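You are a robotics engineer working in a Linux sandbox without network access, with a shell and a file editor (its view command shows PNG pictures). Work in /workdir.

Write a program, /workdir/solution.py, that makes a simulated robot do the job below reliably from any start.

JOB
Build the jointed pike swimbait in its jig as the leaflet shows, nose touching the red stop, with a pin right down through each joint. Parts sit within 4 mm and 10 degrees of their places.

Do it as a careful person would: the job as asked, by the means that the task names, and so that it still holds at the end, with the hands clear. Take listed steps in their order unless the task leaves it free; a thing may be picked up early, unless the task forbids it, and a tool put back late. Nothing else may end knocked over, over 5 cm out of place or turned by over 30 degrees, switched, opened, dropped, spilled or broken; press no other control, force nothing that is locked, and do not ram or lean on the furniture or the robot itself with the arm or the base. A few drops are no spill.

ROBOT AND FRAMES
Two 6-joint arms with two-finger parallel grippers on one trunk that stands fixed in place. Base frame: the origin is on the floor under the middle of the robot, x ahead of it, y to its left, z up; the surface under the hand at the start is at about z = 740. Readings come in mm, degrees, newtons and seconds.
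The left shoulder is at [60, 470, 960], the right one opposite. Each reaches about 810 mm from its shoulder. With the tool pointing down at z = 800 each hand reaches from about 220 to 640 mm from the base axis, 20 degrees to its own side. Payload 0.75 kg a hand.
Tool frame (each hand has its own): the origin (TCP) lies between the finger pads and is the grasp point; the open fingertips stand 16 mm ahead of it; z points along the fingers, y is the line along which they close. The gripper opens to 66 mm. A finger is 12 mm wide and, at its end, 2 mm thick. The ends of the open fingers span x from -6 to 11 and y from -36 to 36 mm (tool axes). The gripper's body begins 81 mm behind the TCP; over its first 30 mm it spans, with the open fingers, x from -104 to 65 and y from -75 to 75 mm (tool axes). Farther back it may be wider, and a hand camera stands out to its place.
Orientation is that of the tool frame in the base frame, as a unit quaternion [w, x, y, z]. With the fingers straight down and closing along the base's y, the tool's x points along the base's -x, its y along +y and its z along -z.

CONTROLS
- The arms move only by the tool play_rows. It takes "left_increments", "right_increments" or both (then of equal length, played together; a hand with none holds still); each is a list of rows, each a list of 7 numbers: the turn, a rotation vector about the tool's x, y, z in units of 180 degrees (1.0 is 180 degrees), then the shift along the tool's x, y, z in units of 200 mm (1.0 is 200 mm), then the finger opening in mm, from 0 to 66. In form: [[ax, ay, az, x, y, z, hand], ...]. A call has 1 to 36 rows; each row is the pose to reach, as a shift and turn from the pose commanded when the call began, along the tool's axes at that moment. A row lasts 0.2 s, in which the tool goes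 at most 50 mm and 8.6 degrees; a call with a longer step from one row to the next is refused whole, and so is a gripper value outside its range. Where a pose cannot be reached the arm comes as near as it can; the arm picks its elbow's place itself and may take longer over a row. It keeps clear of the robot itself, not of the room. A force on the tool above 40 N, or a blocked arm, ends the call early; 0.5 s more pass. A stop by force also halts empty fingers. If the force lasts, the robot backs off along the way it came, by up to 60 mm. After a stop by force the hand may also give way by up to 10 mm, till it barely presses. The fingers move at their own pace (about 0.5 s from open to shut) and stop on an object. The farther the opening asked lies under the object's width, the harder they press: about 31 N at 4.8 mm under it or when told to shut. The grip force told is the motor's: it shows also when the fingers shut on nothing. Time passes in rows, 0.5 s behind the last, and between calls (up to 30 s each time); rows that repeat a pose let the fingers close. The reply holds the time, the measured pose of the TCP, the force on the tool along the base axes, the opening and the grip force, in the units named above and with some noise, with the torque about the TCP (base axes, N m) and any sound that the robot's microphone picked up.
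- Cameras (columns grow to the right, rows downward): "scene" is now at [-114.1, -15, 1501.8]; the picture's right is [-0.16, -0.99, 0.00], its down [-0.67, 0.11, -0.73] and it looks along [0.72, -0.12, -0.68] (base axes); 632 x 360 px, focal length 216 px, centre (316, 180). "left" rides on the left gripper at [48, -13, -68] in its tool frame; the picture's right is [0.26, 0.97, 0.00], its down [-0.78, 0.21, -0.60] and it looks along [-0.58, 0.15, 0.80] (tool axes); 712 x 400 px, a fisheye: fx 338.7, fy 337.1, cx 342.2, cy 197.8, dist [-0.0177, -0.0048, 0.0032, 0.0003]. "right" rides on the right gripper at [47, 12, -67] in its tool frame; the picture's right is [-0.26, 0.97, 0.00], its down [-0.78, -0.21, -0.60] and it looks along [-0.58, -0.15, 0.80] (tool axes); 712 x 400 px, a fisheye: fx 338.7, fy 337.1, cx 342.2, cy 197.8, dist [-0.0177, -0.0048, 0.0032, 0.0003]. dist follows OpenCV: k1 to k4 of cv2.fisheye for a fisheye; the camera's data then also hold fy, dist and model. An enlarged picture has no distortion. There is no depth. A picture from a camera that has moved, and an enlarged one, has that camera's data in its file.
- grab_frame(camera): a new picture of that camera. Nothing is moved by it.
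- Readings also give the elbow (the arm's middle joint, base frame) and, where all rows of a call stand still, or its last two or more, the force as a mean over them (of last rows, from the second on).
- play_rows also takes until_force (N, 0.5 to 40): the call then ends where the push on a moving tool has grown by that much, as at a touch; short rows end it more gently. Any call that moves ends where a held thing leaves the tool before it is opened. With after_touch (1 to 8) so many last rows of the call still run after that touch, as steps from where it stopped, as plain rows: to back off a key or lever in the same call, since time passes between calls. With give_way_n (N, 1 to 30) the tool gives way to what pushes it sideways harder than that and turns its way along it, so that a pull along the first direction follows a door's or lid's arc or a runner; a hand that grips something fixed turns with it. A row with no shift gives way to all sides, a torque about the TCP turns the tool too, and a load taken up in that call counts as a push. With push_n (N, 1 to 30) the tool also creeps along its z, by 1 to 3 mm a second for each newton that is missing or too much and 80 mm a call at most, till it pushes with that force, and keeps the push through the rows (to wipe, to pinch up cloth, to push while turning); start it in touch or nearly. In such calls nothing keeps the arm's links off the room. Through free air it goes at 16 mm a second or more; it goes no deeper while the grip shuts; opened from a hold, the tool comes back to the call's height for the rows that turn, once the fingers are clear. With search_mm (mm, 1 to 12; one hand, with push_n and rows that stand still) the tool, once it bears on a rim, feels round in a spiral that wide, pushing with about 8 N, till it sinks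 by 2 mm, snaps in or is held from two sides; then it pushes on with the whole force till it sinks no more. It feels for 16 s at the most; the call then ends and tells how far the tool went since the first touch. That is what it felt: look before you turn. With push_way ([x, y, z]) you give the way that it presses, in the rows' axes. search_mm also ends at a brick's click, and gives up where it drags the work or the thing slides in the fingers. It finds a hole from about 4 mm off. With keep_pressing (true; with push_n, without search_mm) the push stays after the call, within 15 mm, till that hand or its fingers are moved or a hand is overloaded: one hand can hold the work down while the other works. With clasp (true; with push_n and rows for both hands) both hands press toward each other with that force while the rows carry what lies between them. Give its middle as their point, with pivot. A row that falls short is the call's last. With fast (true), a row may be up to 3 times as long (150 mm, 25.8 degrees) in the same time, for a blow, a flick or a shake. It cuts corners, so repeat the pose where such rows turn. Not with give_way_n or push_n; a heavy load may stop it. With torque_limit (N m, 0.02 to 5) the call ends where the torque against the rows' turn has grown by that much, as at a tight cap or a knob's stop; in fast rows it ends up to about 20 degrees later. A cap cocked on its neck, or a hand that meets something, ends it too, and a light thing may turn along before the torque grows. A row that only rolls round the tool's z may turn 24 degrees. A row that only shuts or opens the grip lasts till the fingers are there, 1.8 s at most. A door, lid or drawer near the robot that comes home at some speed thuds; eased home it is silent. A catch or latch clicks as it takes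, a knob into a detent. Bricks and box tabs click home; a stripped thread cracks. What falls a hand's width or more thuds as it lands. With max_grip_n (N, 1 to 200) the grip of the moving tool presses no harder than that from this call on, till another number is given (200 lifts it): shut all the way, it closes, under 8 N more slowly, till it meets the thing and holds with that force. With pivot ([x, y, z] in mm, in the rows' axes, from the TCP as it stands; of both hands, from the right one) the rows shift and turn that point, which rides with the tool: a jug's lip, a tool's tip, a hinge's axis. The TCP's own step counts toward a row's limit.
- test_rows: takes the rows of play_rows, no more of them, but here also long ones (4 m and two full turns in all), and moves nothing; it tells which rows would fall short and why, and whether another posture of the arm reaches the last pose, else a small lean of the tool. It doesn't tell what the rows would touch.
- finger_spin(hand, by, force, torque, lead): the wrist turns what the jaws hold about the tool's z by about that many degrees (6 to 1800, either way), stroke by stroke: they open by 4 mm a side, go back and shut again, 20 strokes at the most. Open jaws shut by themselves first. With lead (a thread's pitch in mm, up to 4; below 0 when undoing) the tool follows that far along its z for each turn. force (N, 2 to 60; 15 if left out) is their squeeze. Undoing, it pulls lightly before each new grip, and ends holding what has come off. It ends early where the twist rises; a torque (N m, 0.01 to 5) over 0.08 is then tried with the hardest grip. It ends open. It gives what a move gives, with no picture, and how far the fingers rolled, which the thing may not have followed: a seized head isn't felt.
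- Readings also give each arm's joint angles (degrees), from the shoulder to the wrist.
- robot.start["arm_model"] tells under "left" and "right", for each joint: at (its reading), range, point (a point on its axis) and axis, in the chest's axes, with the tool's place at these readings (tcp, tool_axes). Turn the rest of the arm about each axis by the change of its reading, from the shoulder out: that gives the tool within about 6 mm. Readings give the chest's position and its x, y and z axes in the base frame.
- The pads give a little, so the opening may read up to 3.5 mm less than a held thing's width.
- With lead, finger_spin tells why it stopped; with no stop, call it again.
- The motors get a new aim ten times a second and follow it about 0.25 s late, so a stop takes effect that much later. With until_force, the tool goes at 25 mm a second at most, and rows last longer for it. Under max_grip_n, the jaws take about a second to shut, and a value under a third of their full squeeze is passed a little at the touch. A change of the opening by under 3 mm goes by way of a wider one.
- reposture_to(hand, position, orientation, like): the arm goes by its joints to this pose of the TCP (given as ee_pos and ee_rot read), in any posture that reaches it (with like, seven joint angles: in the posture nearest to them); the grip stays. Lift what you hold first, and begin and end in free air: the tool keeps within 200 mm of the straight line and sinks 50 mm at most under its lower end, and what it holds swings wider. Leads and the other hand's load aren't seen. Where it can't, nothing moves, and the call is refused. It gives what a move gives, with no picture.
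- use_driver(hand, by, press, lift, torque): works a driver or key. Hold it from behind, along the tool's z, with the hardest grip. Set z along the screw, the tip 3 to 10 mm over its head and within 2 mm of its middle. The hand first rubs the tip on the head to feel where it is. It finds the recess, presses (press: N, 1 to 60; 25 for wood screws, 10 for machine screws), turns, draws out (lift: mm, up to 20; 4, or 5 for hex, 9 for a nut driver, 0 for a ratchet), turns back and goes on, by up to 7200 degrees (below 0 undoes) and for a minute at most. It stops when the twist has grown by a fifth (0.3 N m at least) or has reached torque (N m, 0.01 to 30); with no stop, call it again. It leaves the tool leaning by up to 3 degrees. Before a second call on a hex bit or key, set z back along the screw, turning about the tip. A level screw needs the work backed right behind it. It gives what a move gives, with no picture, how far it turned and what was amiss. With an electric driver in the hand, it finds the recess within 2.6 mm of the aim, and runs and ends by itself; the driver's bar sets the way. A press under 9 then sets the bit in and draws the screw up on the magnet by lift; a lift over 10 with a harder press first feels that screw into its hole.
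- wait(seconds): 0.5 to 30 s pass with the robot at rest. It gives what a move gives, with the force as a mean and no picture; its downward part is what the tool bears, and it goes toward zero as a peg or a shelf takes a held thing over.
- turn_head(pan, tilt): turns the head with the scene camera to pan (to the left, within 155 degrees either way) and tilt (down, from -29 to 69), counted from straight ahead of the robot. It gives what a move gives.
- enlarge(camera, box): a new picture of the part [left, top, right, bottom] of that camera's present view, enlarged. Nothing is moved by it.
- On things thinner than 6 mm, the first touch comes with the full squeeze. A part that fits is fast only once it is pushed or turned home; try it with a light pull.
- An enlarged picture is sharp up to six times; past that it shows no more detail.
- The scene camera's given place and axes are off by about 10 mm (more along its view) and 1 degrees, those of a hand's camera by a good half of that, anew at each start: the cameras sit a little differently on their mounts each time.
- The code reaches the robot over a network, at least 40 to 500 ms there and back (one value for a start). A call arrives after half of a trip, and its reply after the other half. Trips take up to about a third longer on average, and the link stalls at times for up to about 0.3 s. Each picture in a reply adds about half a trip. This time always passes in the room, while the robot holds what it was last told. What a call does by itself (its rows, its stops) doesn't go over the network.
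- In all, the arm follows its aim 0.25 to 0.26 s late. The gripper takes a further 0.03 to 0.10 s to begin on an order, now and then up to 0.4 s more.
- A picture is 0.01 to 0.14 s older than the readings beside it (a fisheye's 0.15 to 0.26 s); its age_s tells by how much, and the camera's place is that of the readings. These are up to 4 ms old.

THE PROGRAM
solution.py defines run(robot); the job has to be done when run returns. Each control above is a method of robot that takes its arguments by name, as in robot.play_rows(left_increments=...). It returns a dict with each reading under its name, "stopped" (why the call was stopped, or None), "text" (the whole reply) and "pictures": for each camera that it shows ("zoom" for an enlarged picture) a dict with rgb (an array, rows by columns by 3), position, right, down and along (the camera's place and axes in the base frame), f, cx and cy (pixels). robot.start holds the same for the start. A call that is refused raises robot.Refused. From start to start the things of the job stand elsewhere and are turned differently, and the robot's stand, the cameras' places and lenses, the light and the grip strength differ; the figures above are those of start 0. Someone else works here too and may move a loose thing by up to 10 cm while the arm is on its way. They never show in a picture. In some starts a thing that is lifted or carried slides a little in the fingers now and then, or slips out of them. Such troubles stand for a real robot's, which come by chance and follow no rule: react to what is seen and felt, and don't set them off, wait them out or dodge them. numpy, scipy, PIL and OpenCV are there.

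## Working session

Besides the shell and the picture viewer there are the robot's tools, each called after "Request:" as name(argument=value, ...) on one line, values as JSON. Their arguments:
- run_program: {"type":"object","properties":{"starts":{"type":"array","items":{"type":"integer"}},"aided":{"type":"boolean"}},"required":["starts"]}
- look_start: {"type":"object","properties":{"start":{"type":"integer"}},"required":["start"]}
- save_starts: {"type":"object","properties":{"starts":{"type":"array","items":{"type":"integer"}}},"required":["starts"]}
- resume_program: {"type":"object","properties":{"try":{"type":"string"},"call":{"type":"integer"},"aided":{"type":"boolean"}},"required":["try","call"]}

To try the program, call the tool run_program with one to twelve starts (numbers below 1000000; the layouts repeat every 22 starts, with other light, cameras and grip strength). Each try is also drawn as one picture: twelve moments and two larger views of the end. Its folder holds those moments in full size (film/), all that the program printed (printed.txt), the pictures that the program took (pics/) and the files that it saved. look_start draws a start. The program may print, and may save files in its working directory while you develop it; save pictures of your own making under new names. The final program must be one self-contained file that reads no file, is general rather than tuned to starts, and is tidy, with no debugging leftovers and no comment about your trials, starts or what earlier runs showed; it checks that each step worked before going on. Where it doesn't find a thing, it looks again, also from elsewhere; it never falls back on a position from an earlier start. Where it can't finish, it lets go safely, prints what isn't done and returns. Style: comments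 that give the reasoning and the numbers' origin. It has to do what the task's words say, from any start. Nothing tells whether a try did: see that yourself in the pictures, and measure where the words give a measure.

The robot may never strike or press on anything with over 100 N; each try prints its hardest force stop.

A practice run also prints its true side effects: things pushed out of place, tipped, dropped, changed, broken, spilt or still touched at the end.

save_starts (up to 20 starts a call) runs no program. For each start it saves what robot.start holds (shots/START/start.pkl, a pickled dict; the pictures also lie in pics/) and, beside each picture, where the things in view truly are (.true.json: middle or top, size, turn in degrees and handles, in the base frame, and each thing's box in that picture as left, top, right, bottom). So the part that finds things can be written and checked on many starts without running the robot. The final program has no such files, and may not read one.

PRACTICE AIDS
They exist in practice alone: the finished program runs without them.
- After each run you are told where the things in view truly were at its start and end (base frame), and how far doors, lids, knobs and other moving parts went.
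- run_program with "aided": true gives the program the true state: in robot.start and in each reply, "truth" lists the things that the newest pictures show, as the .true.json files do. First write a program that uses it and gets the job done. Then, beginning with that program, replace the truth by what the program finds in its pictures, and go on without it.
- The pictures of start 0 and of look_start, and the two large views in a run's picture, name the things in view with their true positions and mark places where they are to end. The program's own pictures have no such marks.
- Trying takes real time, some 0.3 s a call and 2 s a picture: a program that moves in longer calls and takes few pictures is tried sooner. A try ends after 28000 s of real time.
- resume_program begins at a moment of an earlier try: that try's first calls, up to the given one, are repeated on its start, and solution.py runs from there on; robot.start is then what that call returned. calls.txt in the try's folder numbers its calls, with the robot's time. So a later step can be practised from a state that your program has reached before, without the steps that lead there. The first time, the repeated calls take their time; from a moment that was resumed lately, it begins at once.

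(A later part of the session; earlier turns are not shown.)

```bash
cd /workdir; wc -l src/*.py; cat src/i_job.py
```

```text
   117 src/a_geometry.py
   182 src/b_shape.py
   142 src/c_parts.py
   258 src/d_vision.py
   378 src/e_arm.py
   141 src/f_find.py
   291 src/g_plan.py
   531 src/h_hands.py
   447 src/i_job.py
  2487 total


# ---------------------------------------------------------------------------------------------
# The job, in the leaflet's order.
# ---------------------------------------------------------------------------------------------

STEPS = ('head', 'chest', 'pin 1', 'belly', 'pin 2', 'tail', 'pin 3', 'tail fin', 'dorsal fin')

# For each part that goes into a hole: its leading point, how far that goes down from the mouth, the
# height over the mouth at which it clears the segment's back, and the height over its seat at which it
# is let go. Pins and the dorsal fin drop the rest of the way; the tail fin hangs out and has to be pushed.
Entry = collections.namedtuple('Entry', 'tip depth hover last')
ENTRIES = {'pin': Entry([0, 0, -PIN_LENGTH], PIN_LENGTH - PIN_HEAD, 8, 13),
           'tail fin': Entry([0, 0, -10.3], 23.3, 5, -4),
           'dorsal fin': Entry([0, 0, -15], 12.7, 5.5, 0.7)}
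# No camera sees well along the closing axis, so after each miss a part is aimed so many mm aside along it.
# Toward the shoulder comes first: from that rim, the hand's drift under pressure carries the part in.
ASIDES = (0, 0.5, 0, 1.2, -0.6, 0.6, 1.8, -1.2)
# Where the parts lie along the channel when the joints' play of up to 3 mm is pushed shut.
CLOSED_UP = {'head': 0.0, 'chest': 61.9, 'belly': 112.3, 'tail': 157.8, 'tail fin': 157.8 + BEAD_SLOT_X}


class Job(Hands):
    def __init__(self, robot):
        super().__init__(robot)
        # A picture that shows too little can leave a fit with nothing to work on; that is a trouble too.
        self.troubles = (Trouble, robot.Refused, ValueError, LookupError, cv2.error)
        self.is_ready = self.is_over = False
        self.faults, self.corrections, self.pushes = ['the fish has not been inspected'], 0, 0
        self.misses = collections.Counter()  # how often each pin or fin has come down beside its hole

    def host_of(self, name):
        """The segment that a pin or fin goes into."""
        return SEGMENTS[int(name[-1]) - 1] if kind_of(name) == 'pin' else 'tail'

    def place_for(self, name):
        """Where a part belongs, going by where the parts before it have come to lie."""
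        bench, parts = self.room.bench.pose, self.room.parts
        if name == 'head':
            return bench
        if name in SEGMENTS:
            ahead = SEGMENTS[SEGMENTS.index(name) - 1]
            x, y, _ = carry(inverse(bench) @ parts[ahead].pose, [HOLE_X[ahead], 0, 20])
            # The eye's play lets each joint come a little back toward the channel's middle.
            return bench @ pose([x - EYE_X, y - np.clip(y, -0.5, 0.5), 0])
        host = self.host_of(name)
        spot = {'pin': [HOLE_X.get(host), 0, SEAT_Z + PIN_HEAD], 'tail fin': [BEAD_SLOT_X, 0, 22.3],
                'dorsal fin': [DORSAL_SLOT_X, 0, 42.3]}[kind_of(name)]
        return parts[host].pose @ pose(spot)

    # ----- measuring the fish

    def on_bench(self, name, point):
        return carry(inverse(self.room.bench.pose) @ self.room.parts[name].pose, point)

    def nose_gap(self):
        return self.on_bench('head', [0, 0, 13])[0]

    def misfit(self, name):
        """How many mm a segment's eye lies off the hole ahead of it."""
        ahead = SEGMENTS[SEGMENTS.index(name) - 1]
        return norm((self.on_bench(name, [EYE_X, 0, 20]) - self.on_bench(ahead, [HOLE_X[ahead], 0, 20]))[:2])

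    def stray(self, name):
        """How many mm a part's middle lies off its place in the straight fish: along, and sideways."""
        centre = SHAPES[name].centre
        return (self.on_bench(name, centre) - centre)[:2] - [CLOSED_UP[name], 0]

    def is_askew(self, name):
        """The job allows 10 degrees, of which the tail fin's sag takes up to 6."""
        return abs((self.on_bench(name, X) - self.on_bench(name, 0 * X))[1]) > np.sin(np.radians(6))

    @contextlib.contextmanager
    def moving_segments(self):
        """While the segments' believed poses change, pins and fins go with them."""
        parts = self.room.parts
        seats = {name: inverse(parts[self.host_of(name)].pose) @ parts[name].pose
                 for name in self.built if name not in SEGMENTS}
        yield [parts[name] for name in self.built if name in SEGMENTS]
        for name, seat in seats.items():
            parts[name].pose = parts[self.host_of(name)].pose @ seat

    def review(self, views, *others):
        """Fits the fish anew, since its loose segments get nudged."""
        if not self.built:
            return
        along, things, gap, fits = self.room.bench.pose[:3, 0], self.room.things, max(0, self.nose_gap()), []
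        with self.moving_segments() as segments:
            for segment in segments:
                segment.doubt = slack([1.5, 1.5, 0.2], [1.5, 0.3, 1.5], axes_of(segment.pose))
            believed = beliefs(*others, *segments, *views)
            # The rails keep the fish within 3 mm sideways, but it slides along the channel as far as the stop.
            for shift in sorted(np.r_[0, np.arange(0, gap + 26, 4) - gap], key=abs):
                for item, (frame, doubt) in believed.items():
                    item.pose, item.doubt = shifted(frame, shift * along * (item in segments)), doubt
                fit(views, [*others, *segments, self.room.bench], beliefs(*believed), 2.5, things)
                fits.append((match(views, segments, things) - 0.05 * bool(shift), beliefs(*believed)))
                if fits[-1][0] > 0.58:
                    break
            for item, (frame, doubt) in max(fits, key=lambda found: found[0])[1].items():
                item.pose, item.doubt = frame, doubt

    def proud(self, name, views):
        """How many mm a pin or fin stands above its seat; None if it isn't in its hole at all."""
        part, place, things, fits = self.room.parts[name], self.place_for(name), self.room.things, []
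        tip, depth, *_ = ENTRIES[kind_of(name)]
        for height in np.arange(0, depth - 2, 2.5):
            # The tail fin's weight makes it sag in its slot, and it can swing a little to either side.
            # A pin that is only in the fork's upper half can lean any way.
            leans = [np.eye(3)]
            if name == 'tail fin':
                leans = turn(Z, np.array([0, -5, 5])) @ turn(Y, 4)
            elif kind_of(name) == 'pin' and height > 14:
                leans += list(spin(ring(circle(0, 0, np.radians(5), 6), 2, 0)))
            pivot = carry(place, np.add(tip, (height + depth) / 2 * Z))  # halfway down what is in the hole
            for lean in leans:
                part.pose = turned_about(place @ pose(height * Z), axes_of(place) @ lean @ axes_of(place).T, pivot)
                part.doubt = slack([0.4, 0.4, 1.5], 3, lever=part.centre - pivot)
                fit(views, [part], beliefs(part), 2, things)
                fits.append((match(views, [part], things), part.pose))
        for score, part.pose in sorted(fits, key=lambda found: -found[0]):
            # An empty recess has the outline of a pin's head, but not its colour.
            if score > 0.45 and any(tint(view, part, kind_of(name), things) > 0.25 for view in views):
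                return (place_of(part.pose) - place_of(place))[2]
        part.pose = place
        return None

    def inspect(self):
        """Pictures of the fish from two sides, to which its segments are fitted."""
        bench, views = self.room.bench.pose, []
        for arm, across in zip(self.arms, (bench[:3, 0], bench[:3, 1])):
            self.go_see(arm, carry(bench, [[x, 0, 50] for x in (40, 120, 200)]), across)
            views += [self.look(arm, carry(bench, [x, 0, 28]), 150) for x in (55, 185)]
        self.review(views)
        return views

    def check_loose(self, least):
        """Looks with the scene camera whether the segments that have no pin behind them yet still stand
        in the channel. There they match by 0.6 or more, and tipped over by less than 0.5."""
        self.overview()
        view, parts = self.scene_view(carry(self.room.bench.pose, [110, 0, 20]), 440), self.room.parts
        self.review([view])
        for name in list(itertools.takewhile(SEGMENTS.__contains__, self.built[::-1]))[::-1]:
            if view.match(parts[name], self.room.things)[0] < least:
                del self.built[self.built.index(name):], parts[name]
                raise Trouble(f'the {name} has tipped over or been knocked out of its place')

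    def find(self, name):
        if self.built:
            self.check_loose(0.43)  # what has fallen may have struck the fish, or may hide some of it
        super().find(name)

    # ----- the segments

    def add_segment(self, name):
        """Sets a segment down in the channel behind its place and slides it home."""
        # The tongue reaches 12 mm into the fork, and has to come down clear of it.
        run_up = pose([7 if name == 'head' else 20, 0, 0])
        arm = self.fetch(name, Station(self.place_for(name) @ run_up))
        arm.settle(shifted(self.place_for(name) @ run_up, 14 * Z) @ arm.grasp.pose, within=3, height=4)
        view = self.look(arm)
        if self.holds_as_planned(arm, [view]):
            self.review([view])
            if not self.lower(arm, self.place_for(name) @ run_up):
                raise Trouble(f"the {name} doesn't come down into the channel")
            self.built.append(name)
            self.slide_home(name, arm, self.place_for(name))

    def slide(self, name, arm, place):
        """Slides a lightly held part of the fish to a place, at the height that it has, and lets it go."""
        part, along = arm.held, place[:3, 0]
        goal, point = place @ arm.grasp.pose, carry(arm.grip, part.pivot)
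        goal = shifted(goal, (-arm.miss(goal, point)[2] - 0.5) * Z)
        for behind in np.arange(-arm.miss(goal, point) @ along - 6, 1, -6):
            arm.glide(shifted(goal, behind * along), step=2)
        for _ in range(4):
            short, aside, _ = arm.miss(goal, point) @ axes_of(place)
            if short > -1.2 and abs(aside) < 0.8:
                break
            arm.nudge(axes_of(place) @ [0.7 * min(short, 0), 0.7 * aside, 0], point)
        self.let_go(arm, arm.grasp.width)
        if name in SEGMENTS:
            part.pose, part.doubt = place, slack([3, 2, 0.3], [2, 0.5, 3], axes_of(place))
        else:
            part.pose, part = self.place_for(name), self.room.parts[self.host_of(name)]
            part.doubt = slack([1, 2, 0.3], [2, 0.5, 4], axes_of(place))
        view = self.look(arm)
        score = self.track([view], part, 10)
        self.review([view])
        if score < 0.45:
            self.check_loose(0.53)

    def slide_home(self, name, arm, place):
        """Slides a segment along a line through its place, till the fish ahead of it is closed up to the stop."""
        bench = self.room.bench.pose
        with self.moving_segments() as segments:
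            for ahead, segment in zip(SEGMENTS[:SEGMENTS.index(name)], segments):
                segment.pose = shifted(segment.pose, -max(0, self.stray(ahead)[0]) * bench[:3, 0])
        # Pushed hard, a soft arm swerves; so it goes only just beyond the touch.
        along = CLOSED_UP[name] - 0.7 - carry(inverse(bench), place_of(place))[0]
        self.slide(name, arm, shifted(place, along * bench[:3, 0]))

    def hand_at(self, name, grasps, station):
        """The hand that gets most easily at a part of the fish, its grasp and its tool's pose."""
        costs, tools = zip(*(station.rate(self.room, arm, self.room.parts[name], grasps) for arm in self.arms))
        hand, index = np.unravel_index(np.argmin(costs), np.shape(costs))
        if np.isinf(costs[hand][index]):
            raise Trouble(f'no hand can get at the {name} in the jig')
        self.make_room(self.arms[hand], [tools[hand][index], shifted(tools[hand][index], 60 * Z)])
        return self.arms[hand], grasps[index], tools[hand][index]

    def grab(self, name, force):
        """Takes a part of the fish where it lies. Gives the hand, or None if the part was not as believed."""
        station = Station(self.room.parts[name].pose, lever=np.inf if name in SEGMENTS else 15)
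        arm, grasp, tool = self.hand_at(name, GRASPS[name], station)
        return arm if self.take(name, arm, grasp, tool, force=force) else None

    def true_up(self, name, centred=False):
        """Takes a part lightly, and slides it to its place at the joint or in the channel's middle."""
        arm, bench = self.grab(name, LIGHT_GRIP), self.room.bench.pose
        if arm and name in SEGMENTS:
            self.slide_home(name, arm, bench if centred else self.place_for(name))
        elif arm:
            self.slide(name, arm, bench @ pose(self.on_bench(name, [0, 0, 0]) * [1, 0, 1]))

    # ----- the pins and fins

    def sight(self, name, arm, watcher):
        """Measures the held part against the segment that it goes into, with both hands' cameras.
        True if the watching hand shows both of them clearly."""
        part, (tip, depth, *_) = arm.held, ENTRIES[kind_of(name)]
        self.check_hold(arm)
        middle = (part.centre + carry(self.place_for(name), tip) + depth * Z) / 2
        views = [self.look(hand, middle, 100) for hand in (watcher, arm)]
        self.measure_grip(arm, views)
        part.doubt = slack(0.7, 3, lever=part.centre - carry(arm.tool, PADS))
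        self.review(views, part)
        arm.regard(views[1].pose @ inverse(arm.mount))
        arm.learn(views[1])
        host, things = self.room.parts[self.host_of(name)], self.room.things
        return match(views[:1], [part], things) > 0.45 and match(views[:1], [host], things) > 0.55

    def tool_for(self, name, arm, height):
        """The tool's pose that holds the part so many mm straight over its place."""
        place = self.place_for(name)
        if kind_of(name) == 'pin':
            swing = spin(np.cross(arm.held.pose[:3, 2], place[:3, 2]))
            place = pose(place_of(place), swing @ axes_of(arm.held.pose))
        return place @ pose(height * Z) @ arm.grasp.pose

    def tip_of(self, name):
        """Where the leading point of a pin or fin is, from the middle of its hole's mouth."""
        tip, depth, *_ = ENTRIES[kind_of(name)]
        return carry(self.room.parts[name].pose, tip) - carry(self.place_for(name) @ pose(depth * Z), tip)

    def add_insert(self, name):
        """Steers a pin or fin into its hole, while the other hand looks on along the closing axis."""
        kind = kind_of(name)
        tip, depth, hover, _ = ENTRIES[kind]
        place = shifted(self.place_for(name), (6 if kind == 'pin' else 2) * Z)
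        goal = Station(place @ SPINS if kind == 'pin' else place, sights=tip - np.outer([1, 6, 12], Z), lever=15)
        arm = self.fetch(name, goal)
        watcher, mouth, planned = self.room.other_than(arm), carry(self.place_for(name), tip) + depth * Z, arm.grip
        arm.land(self.tool_for(name, arm, depth + hover + 4), carry(arm.grip, tip), 0, tries=1)
        for skip in (0, 4, 15):
            self.go_see(watcher, mouth + np.outer([5, 25, 50], Z), np.cross(Z, arm.tool[:3, 1]), skip)
            if self.sight(name, arm, watcher):
                break
        else:
            raise Trouble(f"the {name} and its hole can't be made out")
        for _ in range(12):
            if angle_of(planned[:3, 2], arm.grip[:3, 2]) > 10:
                return arm.glide(shifted(arm.tool, 30 * Z))  # it has swung in the fingers: plan anew
            across = unit(arm.tool[:3, 1] * [1, 1, 0])
            aside = -ASIDES[self.misses[name] % len(ASIDES)] * across * np.sign(across @ arm.outward_at(arm.tool))
            arm.land(shifted(self.tool_for(name, arm, depth + hover), aside), carry(arm.grip, tip), 0.8)
            if self.sight(name, arm, watcher) and norm((self.tip_of(name) - aside)[:2]) < 1.0:
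                if self.enter(name, arm, watcher, aside):
                    self.built.append(name)
                    self.let_go(arm, arm.grasp.width)
                    return self.seat(name, watcher)
                self.misses[name] += 1
        raise Trouble(f"the {name} doesn't find its hole")

    def enter(self, name, arm, watcher, aside):
        """Lets the part down into its hole; True if it is in so far that it stays there when let go."""
        tip, depth, *_ = ENTRIES[kind_of(name)]
        # Under load the hand gives way by up to 3 mm unread, so by the readings it takes more to be in.
        if not arm.sink(shifted(self.tool_for(name, arm, depth - 7), aside), carry(arm.grip, tip)):
            # The back slopes, so a slot's rear rim lies 2 mm under the middle of its mouth.
            if not self.sight(name, arm, watcher) or self.tip_of(name)[2] > -2.5 or norm(self.tip_of(name)[:2]) > 1.5:
                return False
        self.push_home(name, arm)
        return self.tip_of(name)[2] < -8

    def push_home(self, name, arm):
        arm.sink(self.tool_for(name, arm, ENTRIES[kind_of(name)].last), force=7, step=5)

    def seat(self, name, watcher):
        """Checks that a pin or fin is right down. If not, a fin is pushed home; a pin is pressed, and
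        the joint is trued up, by turns."""
        for tries in range(4):
            if tries:
                self.go_see(watcher, place_of(self.place_for(name)) + np.outer([5, 25], Z), self.room.bench.pose[:3, 0])
            view = self.look(watcher, place_of(self.place_for(name)), 100)
            self.review([view])
            proud = self.proud(name, [view])
            if proud is None and tries:
                self.built.remove(name)
                del self.room.parts[name]
                raise Trouble(f'the {name} is not in its hole')
            if proud is None:
                continue
            if proud < 2.5:
                return
            if kind_of(name) != 'pin':
                arm = self.grab(name, 200)
                if arm:
                    self.push_home(name, arm)
                    self.let_go(arm, arm.grasp.width)
            elif (proud > 17) == (tries % 2 == 0):  # a pin that stands this high rests on the tongue, beside the eye
                self.true_up(SEGMENTS[int(name[-1])])
            else:
                self.press(name)

    def has_dropped_in(self, name):
        """Whether a pin or fin that has gone missing has fallen into its hole."""
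        place = self.place_for(name)
        watcher, farther = sorted(self.arms, key=lambda arm: norm(arm.shoulder - place_of(place)))
        self.park(farther)
        self.go_see(watcher, place_of(place) + np.outer([5, 25], Z), place[:3, 1])
        self.room.parts[name] = Thing(SHAPES[kind_of(name)], place)
        self.built.append(name)
        with contextlib.suppress(Trouble):
            self.seat(name, watcher)
        return name in self.built

    def press(self, name):
        """Presses a pin down with the tips of the shut fingers."""
        part, tips_on_head = self.room.parts[name], grasps_at([0, 0, 0], 18, Y, 0, range(-25, 30, 5))
        arm, _, tool = self.hand_at(name, tips_on_head, Station(part.pose @ SPINS))
        arm.opening = 0
        self.travel(arm, shifted(tool, 45 * Z))
        self.look(arm)
        arm.land(shifted(tool, 3 * Z), PADS, 1.2)
        arm.sink(shifted(tool, place_of(self.place_for(name)) - place_of(part.pose) - 5 * Z), force=7, step=4)
        arm.glide(shifted(arm.tool, 55 * Z), step=12)

    # ----- the whole

    def begin(self):
        self.room = None
        for arm in self.arms:
            self.park(arm)
        self.survey(self.find_room())
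        for arm in reversed(self.arms):
            self.prepare(arm)
            if arm.side == 'right':
                self.park(arm)
        self.is_ready = True

    def step(self, name):
        if name == 'begin':
            return self.begin()
        if name == 'finish':
            return self.finish()
        if name in SEGMENTS:
            return self.add_segment(name)
        if name not in self.room.parts and self.has_dropped_in(name):
            return
        if kind_of(name) == 'pin' and not self.holder_of(name):
            # A pin's point finds the eye from 2.2 mm off.
            behind = SEGMENTS[int(name[-1])]
            for _ in range(3):
                if self.misfit(behind) > 1.7:
                    self.true_up(behind)
        self.add_insert(name)

    def finish(self):
        """Inspects the fish and sets one thing right; self.faults tells what the inspection showed."""
        views = self.inspect()
        heights = {name: self.proud(name, views) for name in STEPS if name not in SEGMENTS}
        standing = [name for name, height in heights.items() if height is None or height > 2.5]
        # The job allows 4 mm, and these measures are good to about 1 mm.
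        astray = [name for name in CLOSED_UP if norm(self.stray(name)) > 2.6 or self.is_askew(name)]
        # A nose that touches the stop measures as up to 0.8 mm off it, and through some lenses up to 1.2.
        is_off_stop = self.nose_gap() > 0.8 + 0.2 * min(self.pushes, 2)
        self.faults = [f'the {name} is not right down' for name in standing]
        self.faults += [f'the {name} lies askew or off its place' for name in astray]
        self.faults += ['the nose is off the stop'] * int(is_off_stop)
        self.corrections += 1
        if not self.faults or self.corrections > 12:
            self.is_over = True
        elif standing:
            self.seat(standing[0], self.arms[0])
        elif is_off_stop or self.stray('belly')[0] > 1.5:
            self.pushes += 1
            self.true_up('belly', centred=True)  # pushed from farther back, the tail swings out
        elif astray[0] in ('tail', 'tail fin'):
            # The tail is swung to the middle by its fin, where the hand's errors count least.
            sideways = abs(self.stray('tail fin')[1]) > max(1.5, self.stray('tail')[0]) or self.is_askew('tail fin')
            self.true_up('tail fin' if sideways else 'tail', centred=True)
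        else:
            self.true_up(astray[0], centred=True)

    def recover(self):
        """After a trouble: notes what has slipped, lets go of the fish and draws both hands clear.
        A part that gives trouble again and again is probably not held as believed, and is put down."""
        for arm in self.arms if self.room else ():
            with contextlib.suppress(*self.troubles):
                self.check_hold(arm)
            with contextlib.suppress(*self.troubles):
                is_borne = arm.held and arm.held in (*self.anchors, self.room.other_than(arm).held)
                is_low = arm.held and arm.held.centre[2] < CHANNEL_Z + 110
                if is_borne or (not arm.held and arm.width < 10):
                    self.let_go(arm, arm.width)
                elif is_low or self.room.gaps(*arm.balls(arm.tool, arm.width), [arm.held]) < 25:
                    arm.glide(shifted(arm.tool, 50 * Z))
                arm.setbacks += 1
                if arm.held and arm.setbacks >= (2 if self.name_of(arm.held) in SEGMENTS else 4):
                    self.put_down(arm)

    def work(self):
        """Does the next thing that is to be done, till all is done or one thing has failed too often."""
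        tries = collections.Counter()
        while not self.is_over:
            name = next((name for name in STEPS if name not in self.built), 'finish') if self.is_ready else 'begin'
            tries[name] += 1
            if tries[name] > (18 if name == 'finish' else 12):
                break
            try:
                self.step(name)
            except self.troubles as trouble:
                print(f'{name}: {trouble}')
                self.recover()
        for arm in self.arms:
            with contextlib.suppress(*self.troubles):
                if arm.held:
                    self.put_down(arm)
            with contextlib.suppress(*self.troubles):
                self.park(arm)
        faults = [f'the {name} is not in' for name in STEPS if name not in self.built] or self.faults
        print('Not done: ' + '; '.join(faults) + '.' if faults else 'The swimbait is built.')


def run(robot):
    Job(robot).work()
```

```bash
cd /workdir; cat src/h_hands.py
```

```text
# ---------------------------------------------------------------------------------------------
# Looking, travelling, taking and leaving.
# ---------------------------------------------------------------------------------------------

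SPINS = pose(axes=turn(Z, np.arange(0, 360, 10)))  # a pin may be turned any way about its shaft
ASKEW = list(itertools.product((0, -8, 8, -16, 16, -24, 24), (0, -12, 12, -24, 24)))
ANY_PART = plain_boxes((-40, 40, -40, 40, -40, 35))  # room for the longest segment, however it lies
LIGHT_GRIP = 4  # N; a part held so slips in the fingers before the board slides on the table


def kind_of(name):
    return name.rstrip(' 123')


class Hands:
    """Both arms and the cameras at work in the room."""

    def __init__(self, robot):
        self.link = Link(robot)
        self.arms = [Arm(self.link, side) for side in ('left', 'right')]
        self.room = self.scene_lens = None
        self.scene_fix = np.eye(4)  # takes the scene camera's given pose to the one that suits the bench
        self.built = []  # the names of the parts that are in their places

    @property
    def anchors(self):
        return [self.room.bench, *(self.room.parts[name] for name in self.built)]

    # ----- travelling

    def travel(self, arm, goal):
        """Takes a hand through free air to a pose. If need be the other makes way, and this one goes round."""
        for aside in (None, self.room.other_than(arm), arm):
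            if aside:
                self.park(aside)
            angles = self.room.route(arm, goal)
            if angles is not None:
                arm.sweep(angles)
                return self.check_hold(arm)
        raise Trouble(f'no free way for the {arm.side} arm')

    @staticmethod
    def parking(arm):
        """Beside the table's work area and out of the scene camera's view of it."""
        return pose([330, 540 * arm.outward, 1000], DOWN)

    def is_parked(self, arm):
        return norm(place_of(arm.reading) - place_of(self.parking(arm))) < 80

    def park(self, arm):
        if not self.is_parked(arm):
            angles = self.room.route(arm, self.parking(arm)) if self.room else None
            if angles is None:
                if place_of(arm.tool)[2] < 900:  # above that there is nothing on the table
                    arm.glide(shifted(arm.tool, 70 * Z), step=12)
                start, end = arm.joints(arm.reading), arm.joints(self.parking(arm))
                angles = start + np.linspace(0, 1, 13)[1:, None] * (end - start)
            arm.sweep(angles)

    def make_room(self, arm, tools):
        """Parks the other hand if it is near any of the poses that this one is going to."""
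        if self.room.gaps_to_other(arm, np.array(tools)).min() < 30:
            self.park(self.room.other_than(arm))

    # ----- the scene camera

    def scene_view(self, point, width):
        lens = self.scene_lens
        middle, half = lens.pixels(carry(inverse(self.scene_fix), point)), width / 2 / lens.pixel_mm(point)
        half = np.array([half, half * lens.size[1] / lens.size[0]])
        middle = np.clip(middle, half, lens.size - half)
        view = View(self.link.picture('scene', [int(n) for n in (*(middle - half), *(middle + half))]))
        view.pose = self.scene_fix @ view.pose
        return view

    def find_room(self):
        """Finds the bench, looking straight ahead first, and notes the parts that stand in its holders."""
        for pan, tilt in ((5, 50), (-15, 45), (25, 45), (5, 60)):
            self.link.call('turn_head', pan=pan, tilt=tilt)
            self.scene_lens = View(self.link.picture('scene'))
            mats = patches(colour_mask(self.scene_lens, 'mat'), 300)
            for middle in (self.scene_lens.on_level(mat.mean(0), BOARD_Z) for mat in mats):
                if not 250 < middle[0] < 900:
                    continue
                view = self.scene_view(middle, 1100)
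                given = view.pose
                bench = find_bench(view)
                if bench:
                    self.scene_fix, self.room = view.pose @ inverse(given), Room(bench, self.arms)
                    self.room.parts = {name: self.holstered(name) for name in HOLDERS}
                    return view
        raise Trouble('the board with the jig is nowhere to be seen')

    def holstered(self, name):
        """A pin or fin as it stands in its holder."""
        return Thing(SHAPES[kind_of(name)], self.room.bench.pose @ pose(HOLDERS[name]), slack([1, 1, 0.7], 4))

    def overview(self):
        """The whole table with the hands out of the way. The scene camera is set right against the bench anew."""
        for arm in self.arms:
            self.park(arm)
        view = self.scene_view(carry(self.room.bench.pose, [127, 20, 0]), 1100)
        given = inverse(self.scene_fix) @ view.pose
        fit([view], [self.room.bench], beliefs(view), 12, self.room.things)
        self.scene_fix = view.pose @ inverse(given)
        return view

    def free_colour(self, view, kind):
        """The pixels of a kind's colour that no known part explains. Wood has the colour of brass."""
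        colour = colour_mask(view, kind)
        for part in self.room.parts.values():
            colour &= cv2.dilate(np.uint8(view.cover(part)), np.ones((5, 5))) == 0
        if kind == 'pin':
            on_table = view.on_level(np.argwhere(colour)[:, ::-1], TABLE_Z)
            colour[colour] = ~Thing(WOODWORK, self.room.bench.pose).hides(on_table, view.centre)
        return colour

    def spots(self, view, kind):
        """The middles of free patches that have a kind's colour and size, and lie on the table between
        the robot's base and the leaflet. Off the board there are leads as yellow as a pin's head."""
        least, most = (200, np.inf) if kind in SEGMENTS else (10, 150) if kind == 'pin' else (50, 2500)  # square mm
        spots = []
        for patch in patches(self.free_colour(view, kind), 12):
            spot = view.on_level(patch.mean(0), BOARD_Z + (15 if kind in SEGMENTS else 3))
            x, y, _ = carry(inverse(self.room.bench.pose), spot)
            if kind == 'pin' and not (BOARD[0] - 20 < x < BOARD[1] + 20 and y > -260):
                continue
            area = len(patch) * view.pixel_mm(spot) ** 2
            if spot[0] > 170 and y < (190 if -190 < x < 430 else 300) and least < area < most:
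                spots.append(spot)
        return spots

    def identify(self, views, spot, names):
        """Which of some parts lies at a spot of the first view: the score, the name and the thing."""
        ground, colour = Ground(self.room.things), self.free_colour(views[0], kind_of(names[0]))
        found = {name: recognise(views, ground, spot, colour, kind_of(name)) for name in names}
        name = max(found, key=lambda name: found[name][0])
        return found[name][0], name, found[name][1]

    def survey(self, overview):
        """Finds the loose segments in enlarged pictures of the overview's green patches."""
        wanted, spots = list(SEGMENTS), self.spots(overview, 'head')
        while spots and wanted:
            view = self.scene_view(spots[0], 470)
            in_sight = [spot for spot in self.spots(view, 'head') if view.shows(spot, 60)]
            spots = [spot for spot in spots[1:] if not view.shows(spot, 70)]
            for _ in range(len(wanted) + len(in_sight)):
                if not in_sight or not wanted:
                    break
                score, name, part = self.identify([view], in_sight.pop(0), wanted)
                if score > 0.55:
                    self.room.parts[name] = part
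                    wanted.remove(name)
                    # Two segments that touch make one patch: what is left of it is the other one.
                    in_sight = [spot for spot in self.spots(view, 'head') if view.shows(spot, 60)]

    # ----- looking for what has moved or fallen

    def search(self):
        """Ever closer pictures of the board and the table round it: the scene camera's, then the hands'."""
        def tiles(xs, ys):
            from_jig = sorted(([x, y, -15] for x in xs for y in ys), key=lambda at: abs(at[0] - 150) + abs(at[1]))
            return carry(self.room.bench.pose, from_jig)

        yield self.overview()
        for spot in tiles((-170, 130, 430), (-130, 90)):
            for arm in self.arms:
                self.park(arm)
            yield self.scene_view(spot, 440)
        for spot in tiles(range(-190, 500, 130), (-240, -130, -20, 100)):
            with contextlib.suppress(Trouble):
                yield self.look_down(spot)

    def look_down(self, spot, across=None, width=None):
        """A steep view of a spot, from the nearer hand if it can; enlarged, if a field's width is given."""
        arms = sorted(self.arms, key=lambda arm: norm(arm.shoulder - spot))
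        for arm, other in (arms, arms[::-1]):
            self.park(other)
            with contextlib.suppress(Trouble):
                view = self.go_see(arm, spot + np.outer([0, 30], Z), across, slant=35)
                return self.look(arm, spot, width) if width else view
        raise Trouble('no hand finds a place to look from')

    def examine(self, spot, names):
        """Looks at a spot from two sides, and notes which of some parts lies there, and how."""
        kind, found = kind_of(names[0]), []
        width = None if kind in SEGMENTS else 150
        views = [self.look_down(spot, None, width)]
        views.append(self.look_down(spot, views[0].pose[:3, 2], width))
        for view, other in (views, views[::-1]):
            for seen in self.spots(view, kind):
                if norm(view.pixels(seen) - view.pixels(spot)) * view.pixel_mm(spot) < 35:
                    found.append(self.identify([view, other], view.on_level(view.pixels(seen), spot[2]), names))
        score, name, part = max(found, key=lambda best: best[0], default=(0, None, None))
        # The jig glares from above, and neither a pale underside nor a bright shaft shows an edge against it.
        if score > (0.3 if kind == 'pin' else 0.38):
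            part.doubt = part.doubt + slack(1, 2)
            self.room.parts[name] = part

    def seek(self, name):
        """Looks for a pin or fin in its holder; True if it stands there."""
        part = self.holstered(name)
        self.overview()
        view = self.scene_view(part.centre, 440)
        self.align(view, 8)
        if self.track([view], part, 3) > 0.5:
            self.room.parts[name] = part
        return name in self.room.parts

    def find(self, name):
        """Looks for a part that is not where it was believed to be. A segment that has fallen may have
        knocked others away, so every green patch that no part explains is examined."""
        room, kind = self.room, kind_of(name)
        names = [name] if name in HOLDERS else [other for other in SEGMENTS if other not in self.built]
        if name in HOLDERS and self.seek(name):
            return
        for view in self.search():
            passed = []
            while name not in room.parts or name in SEGMENTS:
                spots = [spot for spot in self.spots(view, kind) if all(norm(spot - old) > 10 for old in passed)]
                if not spots:
                    break
                passed.append(spots[0])
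                score, _, part = self.identify([view], spots[0], [name])
                if score > 0.35 or name in SEGMENTS:
                    room.unknown = [Thing(ANY_PART, pose(spot)) for spot in [part.centre, *spots[1:]]]
                    with contextlib.suppress(Trouble):
                        self.examine(part.centre if name in SEGMENTS else carry(part.pose, [0, 0, 0]), names)
                    room.unknown = []
            if name in room.parts:
                return
        raise Trouble(f'the {name} is nowhere to be seen')

    # ----- the hands' cameras

    def align(self, view, reach, rolls=(0,), scales=(1,)):
        """Moves a view till the bench and what is built lie right in it; tells how well they do."""
        believed, anchors, things = beliefs(view), self.anchors, self.room.things
        view.pose = inverse(slide(view, anchors, reach, things, rolls, scales)[0]) @ view.pose
        if reach > 20:
            view.pose = inverse(slide(view, anchors, 12, things, (-2, 0, 2), (0.97, 1, 1.03))[0]) @ view.pose
        fit([view], anchors, believed, min(reach, 7), things)
        return match([view], anchors, things)

    def look(self, arm, point=None, width=None):
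        """A picture from a hand, set right against the bench. The arm learns from it where it is."""
        view = arm.look(point, width)
        believed = view.pose, view.doubt
        # How far off the things ahead may show, from the doubt in the camera's place and aim.
        blur = np.sqrt(np.trace(view.doubt[:3, :3])) + 150 * np.sqrt(np.trace(view.doubt[3:, 3:]))
        for reach in (min(4 + 2 * blur, 60), 60):
            wide = reach > 20
            if self.align(view, reach, *([(-8, -4, 0, 4, 8), (0.92, 1, 1.08)] if wide else [])) > 0.4:
                arm.learn(view)
                break
            view.pose, view.doubt = believed
        other = self.room.other_than(arm)
        view.riders += [(finger.shape, inverse(view.pose) @ finger.pose) for finger in other.fingers(other.tool)]
        return view

    def go_see(self, arm, points, across=None, skip=0, slant=55):
        """Brings a hand to where its camera shows some points, passing over the best few places if told."""
        arm.opening = 0 if arm.held else OPEN
        for tool in itertools.islice(self.room.viewpoints(arm, points, across, slant), skip, skip + 8):
            angles = self.room.route(arm, tool)
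            if angles is not None:
                arm.sweep(angles)
                return self.look(arm)
        raise Trouble(f'the {arm.side} hand finds no place to look from')

    def prepare(self, arm):
        """Finds the camera's mount, and the arm's errors from two views of the jig."""
        jig = carry(self.room.bench.pose, [[60 if arm.side == 'left' else 240, y, 0] for y in (-20, 20)])
        arm.opening, sight, mounted = OPEN, None, False
        for looks in range(1, 6):
            tool = next(self.room.viewpoints(arm, jig + 50 * Z, sight), None)
            if tool is None:
                break
            self.travel(arm, tool)
            mounted = mounted or arm.find_mount(arm.look())
            sight = self.look(arm).pose[:3, 2]
            if mounted and looks >= 2 and arm.is_placed():
                return
        raise Trouble(f"the {arm.side} hand's camera can't make out the jig")

    def track(self, views, part, reach):
        """Fits a part that should be within reach mm of its believed pose; tells how well it shows."""
        believed, things = beliefs(part), self.room.things
        part.pose = slide(views[0], [part], reach, things)[0] @ part.pose
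        fit(views, [part], believed, 3, things)
        return match(views, [part], things)

    def measure_grip(self, arm, views):
        """The pads fix the held part across them; along them it may have shifted and swung."""
        part, things, pads, axes = arm.held, self.room.things, carry(arm.tool, PADS), axes_of(arm.tool)
        believed, fits = part.pose, []

        def settle_from(start):
            part.pose = start
            doubt = slack([1.5, 0.8, 1.5], [3, 6, 3], axes, part.centre - pads)
            fit(views, [part], {part: (start, doubt)}, 2.5, things)
            fits.append((np.mean([match([view], [part], things) for view in views]), part.pose))

        settle_from(believed)
        if fits[0][0] < 0.72:
            # Most often nothing has changed, so another pose has to match clearly better.
            fits[0], part.pose = (fits[0][0] + 0.04, fits[0][1]), believed
            for start in search_plane(views, part, things, pads, axes)[:3]:
                settle_from(start)
        score, part.pose = max(fits, key=lambda found: found[0])
        if score < 0.4:
            arm.follow()
            raise Trouble(f"the part in the {arm.side} hand can't be made out")
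        arm.regard(arm.tool)
        return score

    def holds_as_planned(self, arm, views):
        """Measures the grip. False if the part has swung so far that its way has to be planned anew."""
        planned = arm.grip
        self.measure_grip(arm, views)
        return angle_between(planned, arm.grip) < 10

    # ----- taking and leaving

    def holder_of(self, name):
        return next((arm for arm in self.arms if arm.held and arm.held is self.room.parts.get(name)), None)

    def name_of(self, part):
        return {known: name for name, known in self.room.parts.items()}[part]

    def check_hold(self, arm):
        if arm.held and arm.width < 0.4 * arm.grasp.width:
            name = self.name_of(arm.held)
            arm.held = None
            del self.room.parts[name]
            raise Trouble(f'the {name} has slipped out of the {arm.side} hand')

    def aim(self, name, arm, grasp, tool):
        """Looks at a part that is about to be taken, and moves the tool's planned pose along with it.
        Gives None if the part has to be planned for anew."""
        part, reach = self.room.parts[name], 12 if name in SEGMENTS else 5
        before, giver = part.pose, self.holder_of(name)
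        view = self.look(arm) if name in SEGMENTS else self.look(arm, part.centre, 100)
        if not view.shows(carry(part.pose, grasp.point), 30):
            return tool  # to a camera under the hand, the part shows only from nearer by
        if giver:
            self.measure_grip(giver, [view, self.look(giver, part.centre, 100)])
        else:
            loose = slack([reach / 4, reach / 4, reach / 12], [1, 1, reach / 4])
            part.doubt = part.doubt + (slack(0.7, 1) if self.is_holstered(name) else loose)
            if self.track([view], part, reach) < 0.35:
                part.pose = before
                if name not in self.built:
                    del self.room.parts[name]
                    return None
        moved = carry(part.pose, grasp.point) - carry(before, grasp.point)
        # A pin or fin that stands upright shows end on, which tells little of its angle.
        keeps_angle = name in HOLDERS and (name in self.built or self.is_holstered(name))
        goal = shifted(tool, moved) if keeps_angle else part.pose @ inverse(before) @ tool
        return goal if norm(moved) < 8 and angle_between(goal, tool) < 12 else None

    def is_holstered(self, name):
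        """Whether a part stands in one of the holders."""
        frame = inverse(self.room.bench.pose) @ self.room.parts[name].pose
        places = [place for holder, place in HOLDERS.items() if kind_of(holder) == kind_of(name)]
        return frame[2, 2] > 0.9 and any(norm(place_of(frame) - place) < 8 for place in places)

    def take(self, name, arm, grasp, tool, way=Z, force=200):
        """Comes in to a grasp from some way off, looking twice, and grips. False if the part had moved."""
        part = self.room.parts[name]
        arm.opening = OPEN
        self.travel(arm, shifted(tool, 55 * way))
        tool = self.aim(name, arm, grasp, tool)
        if tool is not None:
            arm.opening = wide_enough(grasp.width)
            arm.settle(shifted(tool, 28 * way), within=2.5, height=6)
            tool = self.aim(name, arm, grasp, tool)
        if tool is None:
            return False
        for _ in range(3):
            arm.settle(shifted(tool, 8 * way), within=1.6, height=3.5)
            if way is Z:
                arm.sink(tool, step=4)  # this doesn't overshoot, and it stops on the part's holder
            else:
                arm.settle(tool, within=1.2, height=1.2)
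            if norm(arm.miss(tool, PADS)) < 2.5:
                break
        if norm(arm.miss(tool, PADS)) > 6:
            raise Trouble(f"the {arm.side} hand doesn't get at the {name}")
        if name in HOLDERS and abs(part.pose[2, 2]) < 0.7 and way is Z:
            # A thin, lying thing is only caught with the tips on the ground.
            arm.sink(shifted(tool, -5 * Z), force=3.5, step=2)
        arm.set_fingers(0, force)
        if not max(grasp.width - 4, 0.4 * grasp.width) < arm.width < grasp.width + 3:
            width = arm.width
            self.let_go(arm, grasp.width, way)
            raise Trouble(f'the fingers shut to {width:.1f} mm instead of on the {name}')
        # The pads have centred the part and turned it square to them.
        grip, closing = inverse(arm.tool) @ part.pose, grasp.pose[:3, 1]
        if kind_of(name) == 'pin':
            grip = (grip @ SPINS)[angle_between(grasp.pose @ grip @ SPINS, np.eye(4)).argmin()]
            closing = np.sign(closing[1]) * Y
        swing = np.cross(axes_of(grip) @ closing, Y)
        point = carry(grip, grasp.point)
        grip = shifted(turned_about(grip, spin(swing), point), -point * Y)
        arm.held, arm.grasp, arm.setbacks = part, grasp._replace(pose=inverse(grip)), 0
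        arm.follow()
        return True

    def let_go(self, arm, width, way=Z):
        """Opens the fingers a little, where they are, and draws them clear."""
        arm.relax()
        arm.held = None
        arm.set_fingers(wide_enough(width))
        arm.glide(shifted(arm.tool, 55 * way), step=12)

    def lower(self, arm, place):
        """Lets the held part down on its place; True if it got there. The grip eases, so that it can lie flat."""
        point, goal = carry(arm.grip, arm.held.pivot), place @ arm.grasp.pose
        for _ in range(3):
            arm.settle(shifted(goal, 12 * Z), point, 1.5, 4)
            arm.sink(shifted(goal, -2.5 * Z), point, step=5)
            if arm.miss(goal, point)[2] > -4:
                arm.set_fingers(0, LIGHT_GRIP)
                return True
        return False

    def station_of(self, name):
        """How a part can be taken where it is."""
        part = self.room.parts[name]
        if kind_of(name) == 'pin' and abs(part.pose[2, 2]) < 0.7:
            shaft = part.pose[:3, 2]
            level = unit(np.cross(Z, shaft))
            return Station(pose(place_of(part.pose), np.array([np.cross(level, shaft), level, shaft]).T))
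        if kind_of(name) == 'pin':
            return Station(part.pose @ SPINS)
        if name in SEGMENTS or not self.is_holstered(name):
            return Station(part.pose, askew=ASKEW)
        if name == 'tail fin':
            return Station(part.pose, lever=3)
        # The dorsal fin's holder is at the edge of the reach. Its slot lets it lean by about 10 degrees,
        # and by more as it rises.
        leans = np.arange(-16, 17, 2)
        return Station(part.pose @ turned_about(np.eye(4), turn(X, leans), -10.6 * Z), (leans / 6) ** 2)

    def detours(self, name, effort):
        """The stations at which a part may stop on its way; the more effort, the more of them."""
        kind, part = kind_of(name), self.room.parts[name]
        if kind in SEGMENTS:
            return relays(self.room, part, [*STANDING, *FLANKS][:2 * effort]) if effort else []
        if kind == 'pin':
            return relays(self.room, part, STANDING[1:]) if effort == 2 else []
        return meetings(self.room, effort == 2) if effort == 2 or kind == 'tail fin' else []

    def plan(self, name, goal, arm=None):
        """The next move of a part toward its goal: the pick-up or, for a hand that holds it, the next stop."""
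        part, grasps, start = self.room.parts[name], GRASPS[kind_of(name)], self.station_of(name)
        for effort in range(3):
            if effort == 2:
                spares = spare_grasps(kind_of(name))
                costs = np.min([start.rate(self.room, hand, part, spares)[0] for hand in self.arms], 0)
                limit = min(costs) + 6
                grasps = grasps + [grasp for grasp, cost in zip(spares, costs) if not grasp.fee or cost < limit]
            ways = Ways(self.room, part, grasps + ([arm.grasp] if arm else []), goal, self.detours(name, effort))
            cost, *move = ways.next_stop(arm) if arm else ways.pick_up(start)
            if cost < (np.inf if effort else 25):  # a relay alone costs 20
                return move
        raise Trouble(f'no hand can bring the {name} to its place')

    def pick_up(self, name, goal):
        if name not in self.room.parts:
            self.find(name)
        try:
            arm, grasp, tool = self.plan(name, goal)
        except Trouble:
            del self.room.parts[name]  # its pose may have been misjudged
            raise
        self.make_room(arm, [tool, shifted(tool, 60 * Z)])
        holstered = self.is_holstered(name)
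        if self.take(name, arm, grasp, tool):
            if holstered and not arm.draw_out(arm.held.pose[:3, 2], 18 if kind_of(name) == 'pin' else 11):
                self.let_go(arm, grasp.width)
                del self.room.parts[name]
                raise Trouble(f'the {name} sticks in its holder')
            arm.glide(shifted(arm.tool, (42 if holstered else 60) * Z), step=10)
            self.check_hold(arm)

    def hand_over(self, name, giver, grasp):
        taker, part = self.room.other_than(giver), giver.held
        tool = part.pose @ grasp.pose
        if self.take(name, taker, grasp, tool, -tool[:3, 2]):
            self.let_go(giver, giver.grasp.width, -giver.tool[:3, 2])

    def put_down(self, arm):
        """Lays the held part on the table before the board, however it is held, to be looked for anew."""
        spot = max(([350, y, TABLE_Z + 30] for y in arm.outward * np.arange(60, 420, 40)),
                   key=lambda spot: self.room.gaps(np.array([spot]), 20, [arm.held]))
        tool = pose(np.array(spot) + 70 * Z, DOWN)
        self.travel(arm, tool)
        for _ in range(2):
            if arm.push < TOUCH:
                arm.sink(shifted(tool, -90 * Z), step=5)
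        del self.room.parts[self.name_of(arm.held)]
        self.let_go(arm, arm.width)

    def fetch(self, name, goal):
        """Brings a part over a station, by way of relays and the other hand if need be. Gives the hand."""
        for _ in range(12):
            arm = self.holder_of(name)
            if arm is None:
                self.pick_up(name, goal)
                continue
            station, tool, grasp = self.plan(name, goal, arm)
            self.make_room(arm, [tool, shifted(tool, station.rise * Z)])
            self.travel(arm, shifted(tool, station.rise * Z))
            view = self.look(arm)
            # A hand's own camera sees small parts end on; they are measured later, with both cameras.
            if name in SEGMENTS and not self.holds_as_planned(arm, [view]):
                continue
            if station is goal:
                return arm
            if station.rise == 0:
                self.hand_over(name, arm, grasp)
            else:
                part = arm.held
                self.lower(arm, station.poses[0])
                self.let_go(arm, arm.grasp.width)
                part.pose, part.doubt = station.poses[0], slack([3, 3, 1], 4)
        raise Trouble(f'the {name} keeps getting away')
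```

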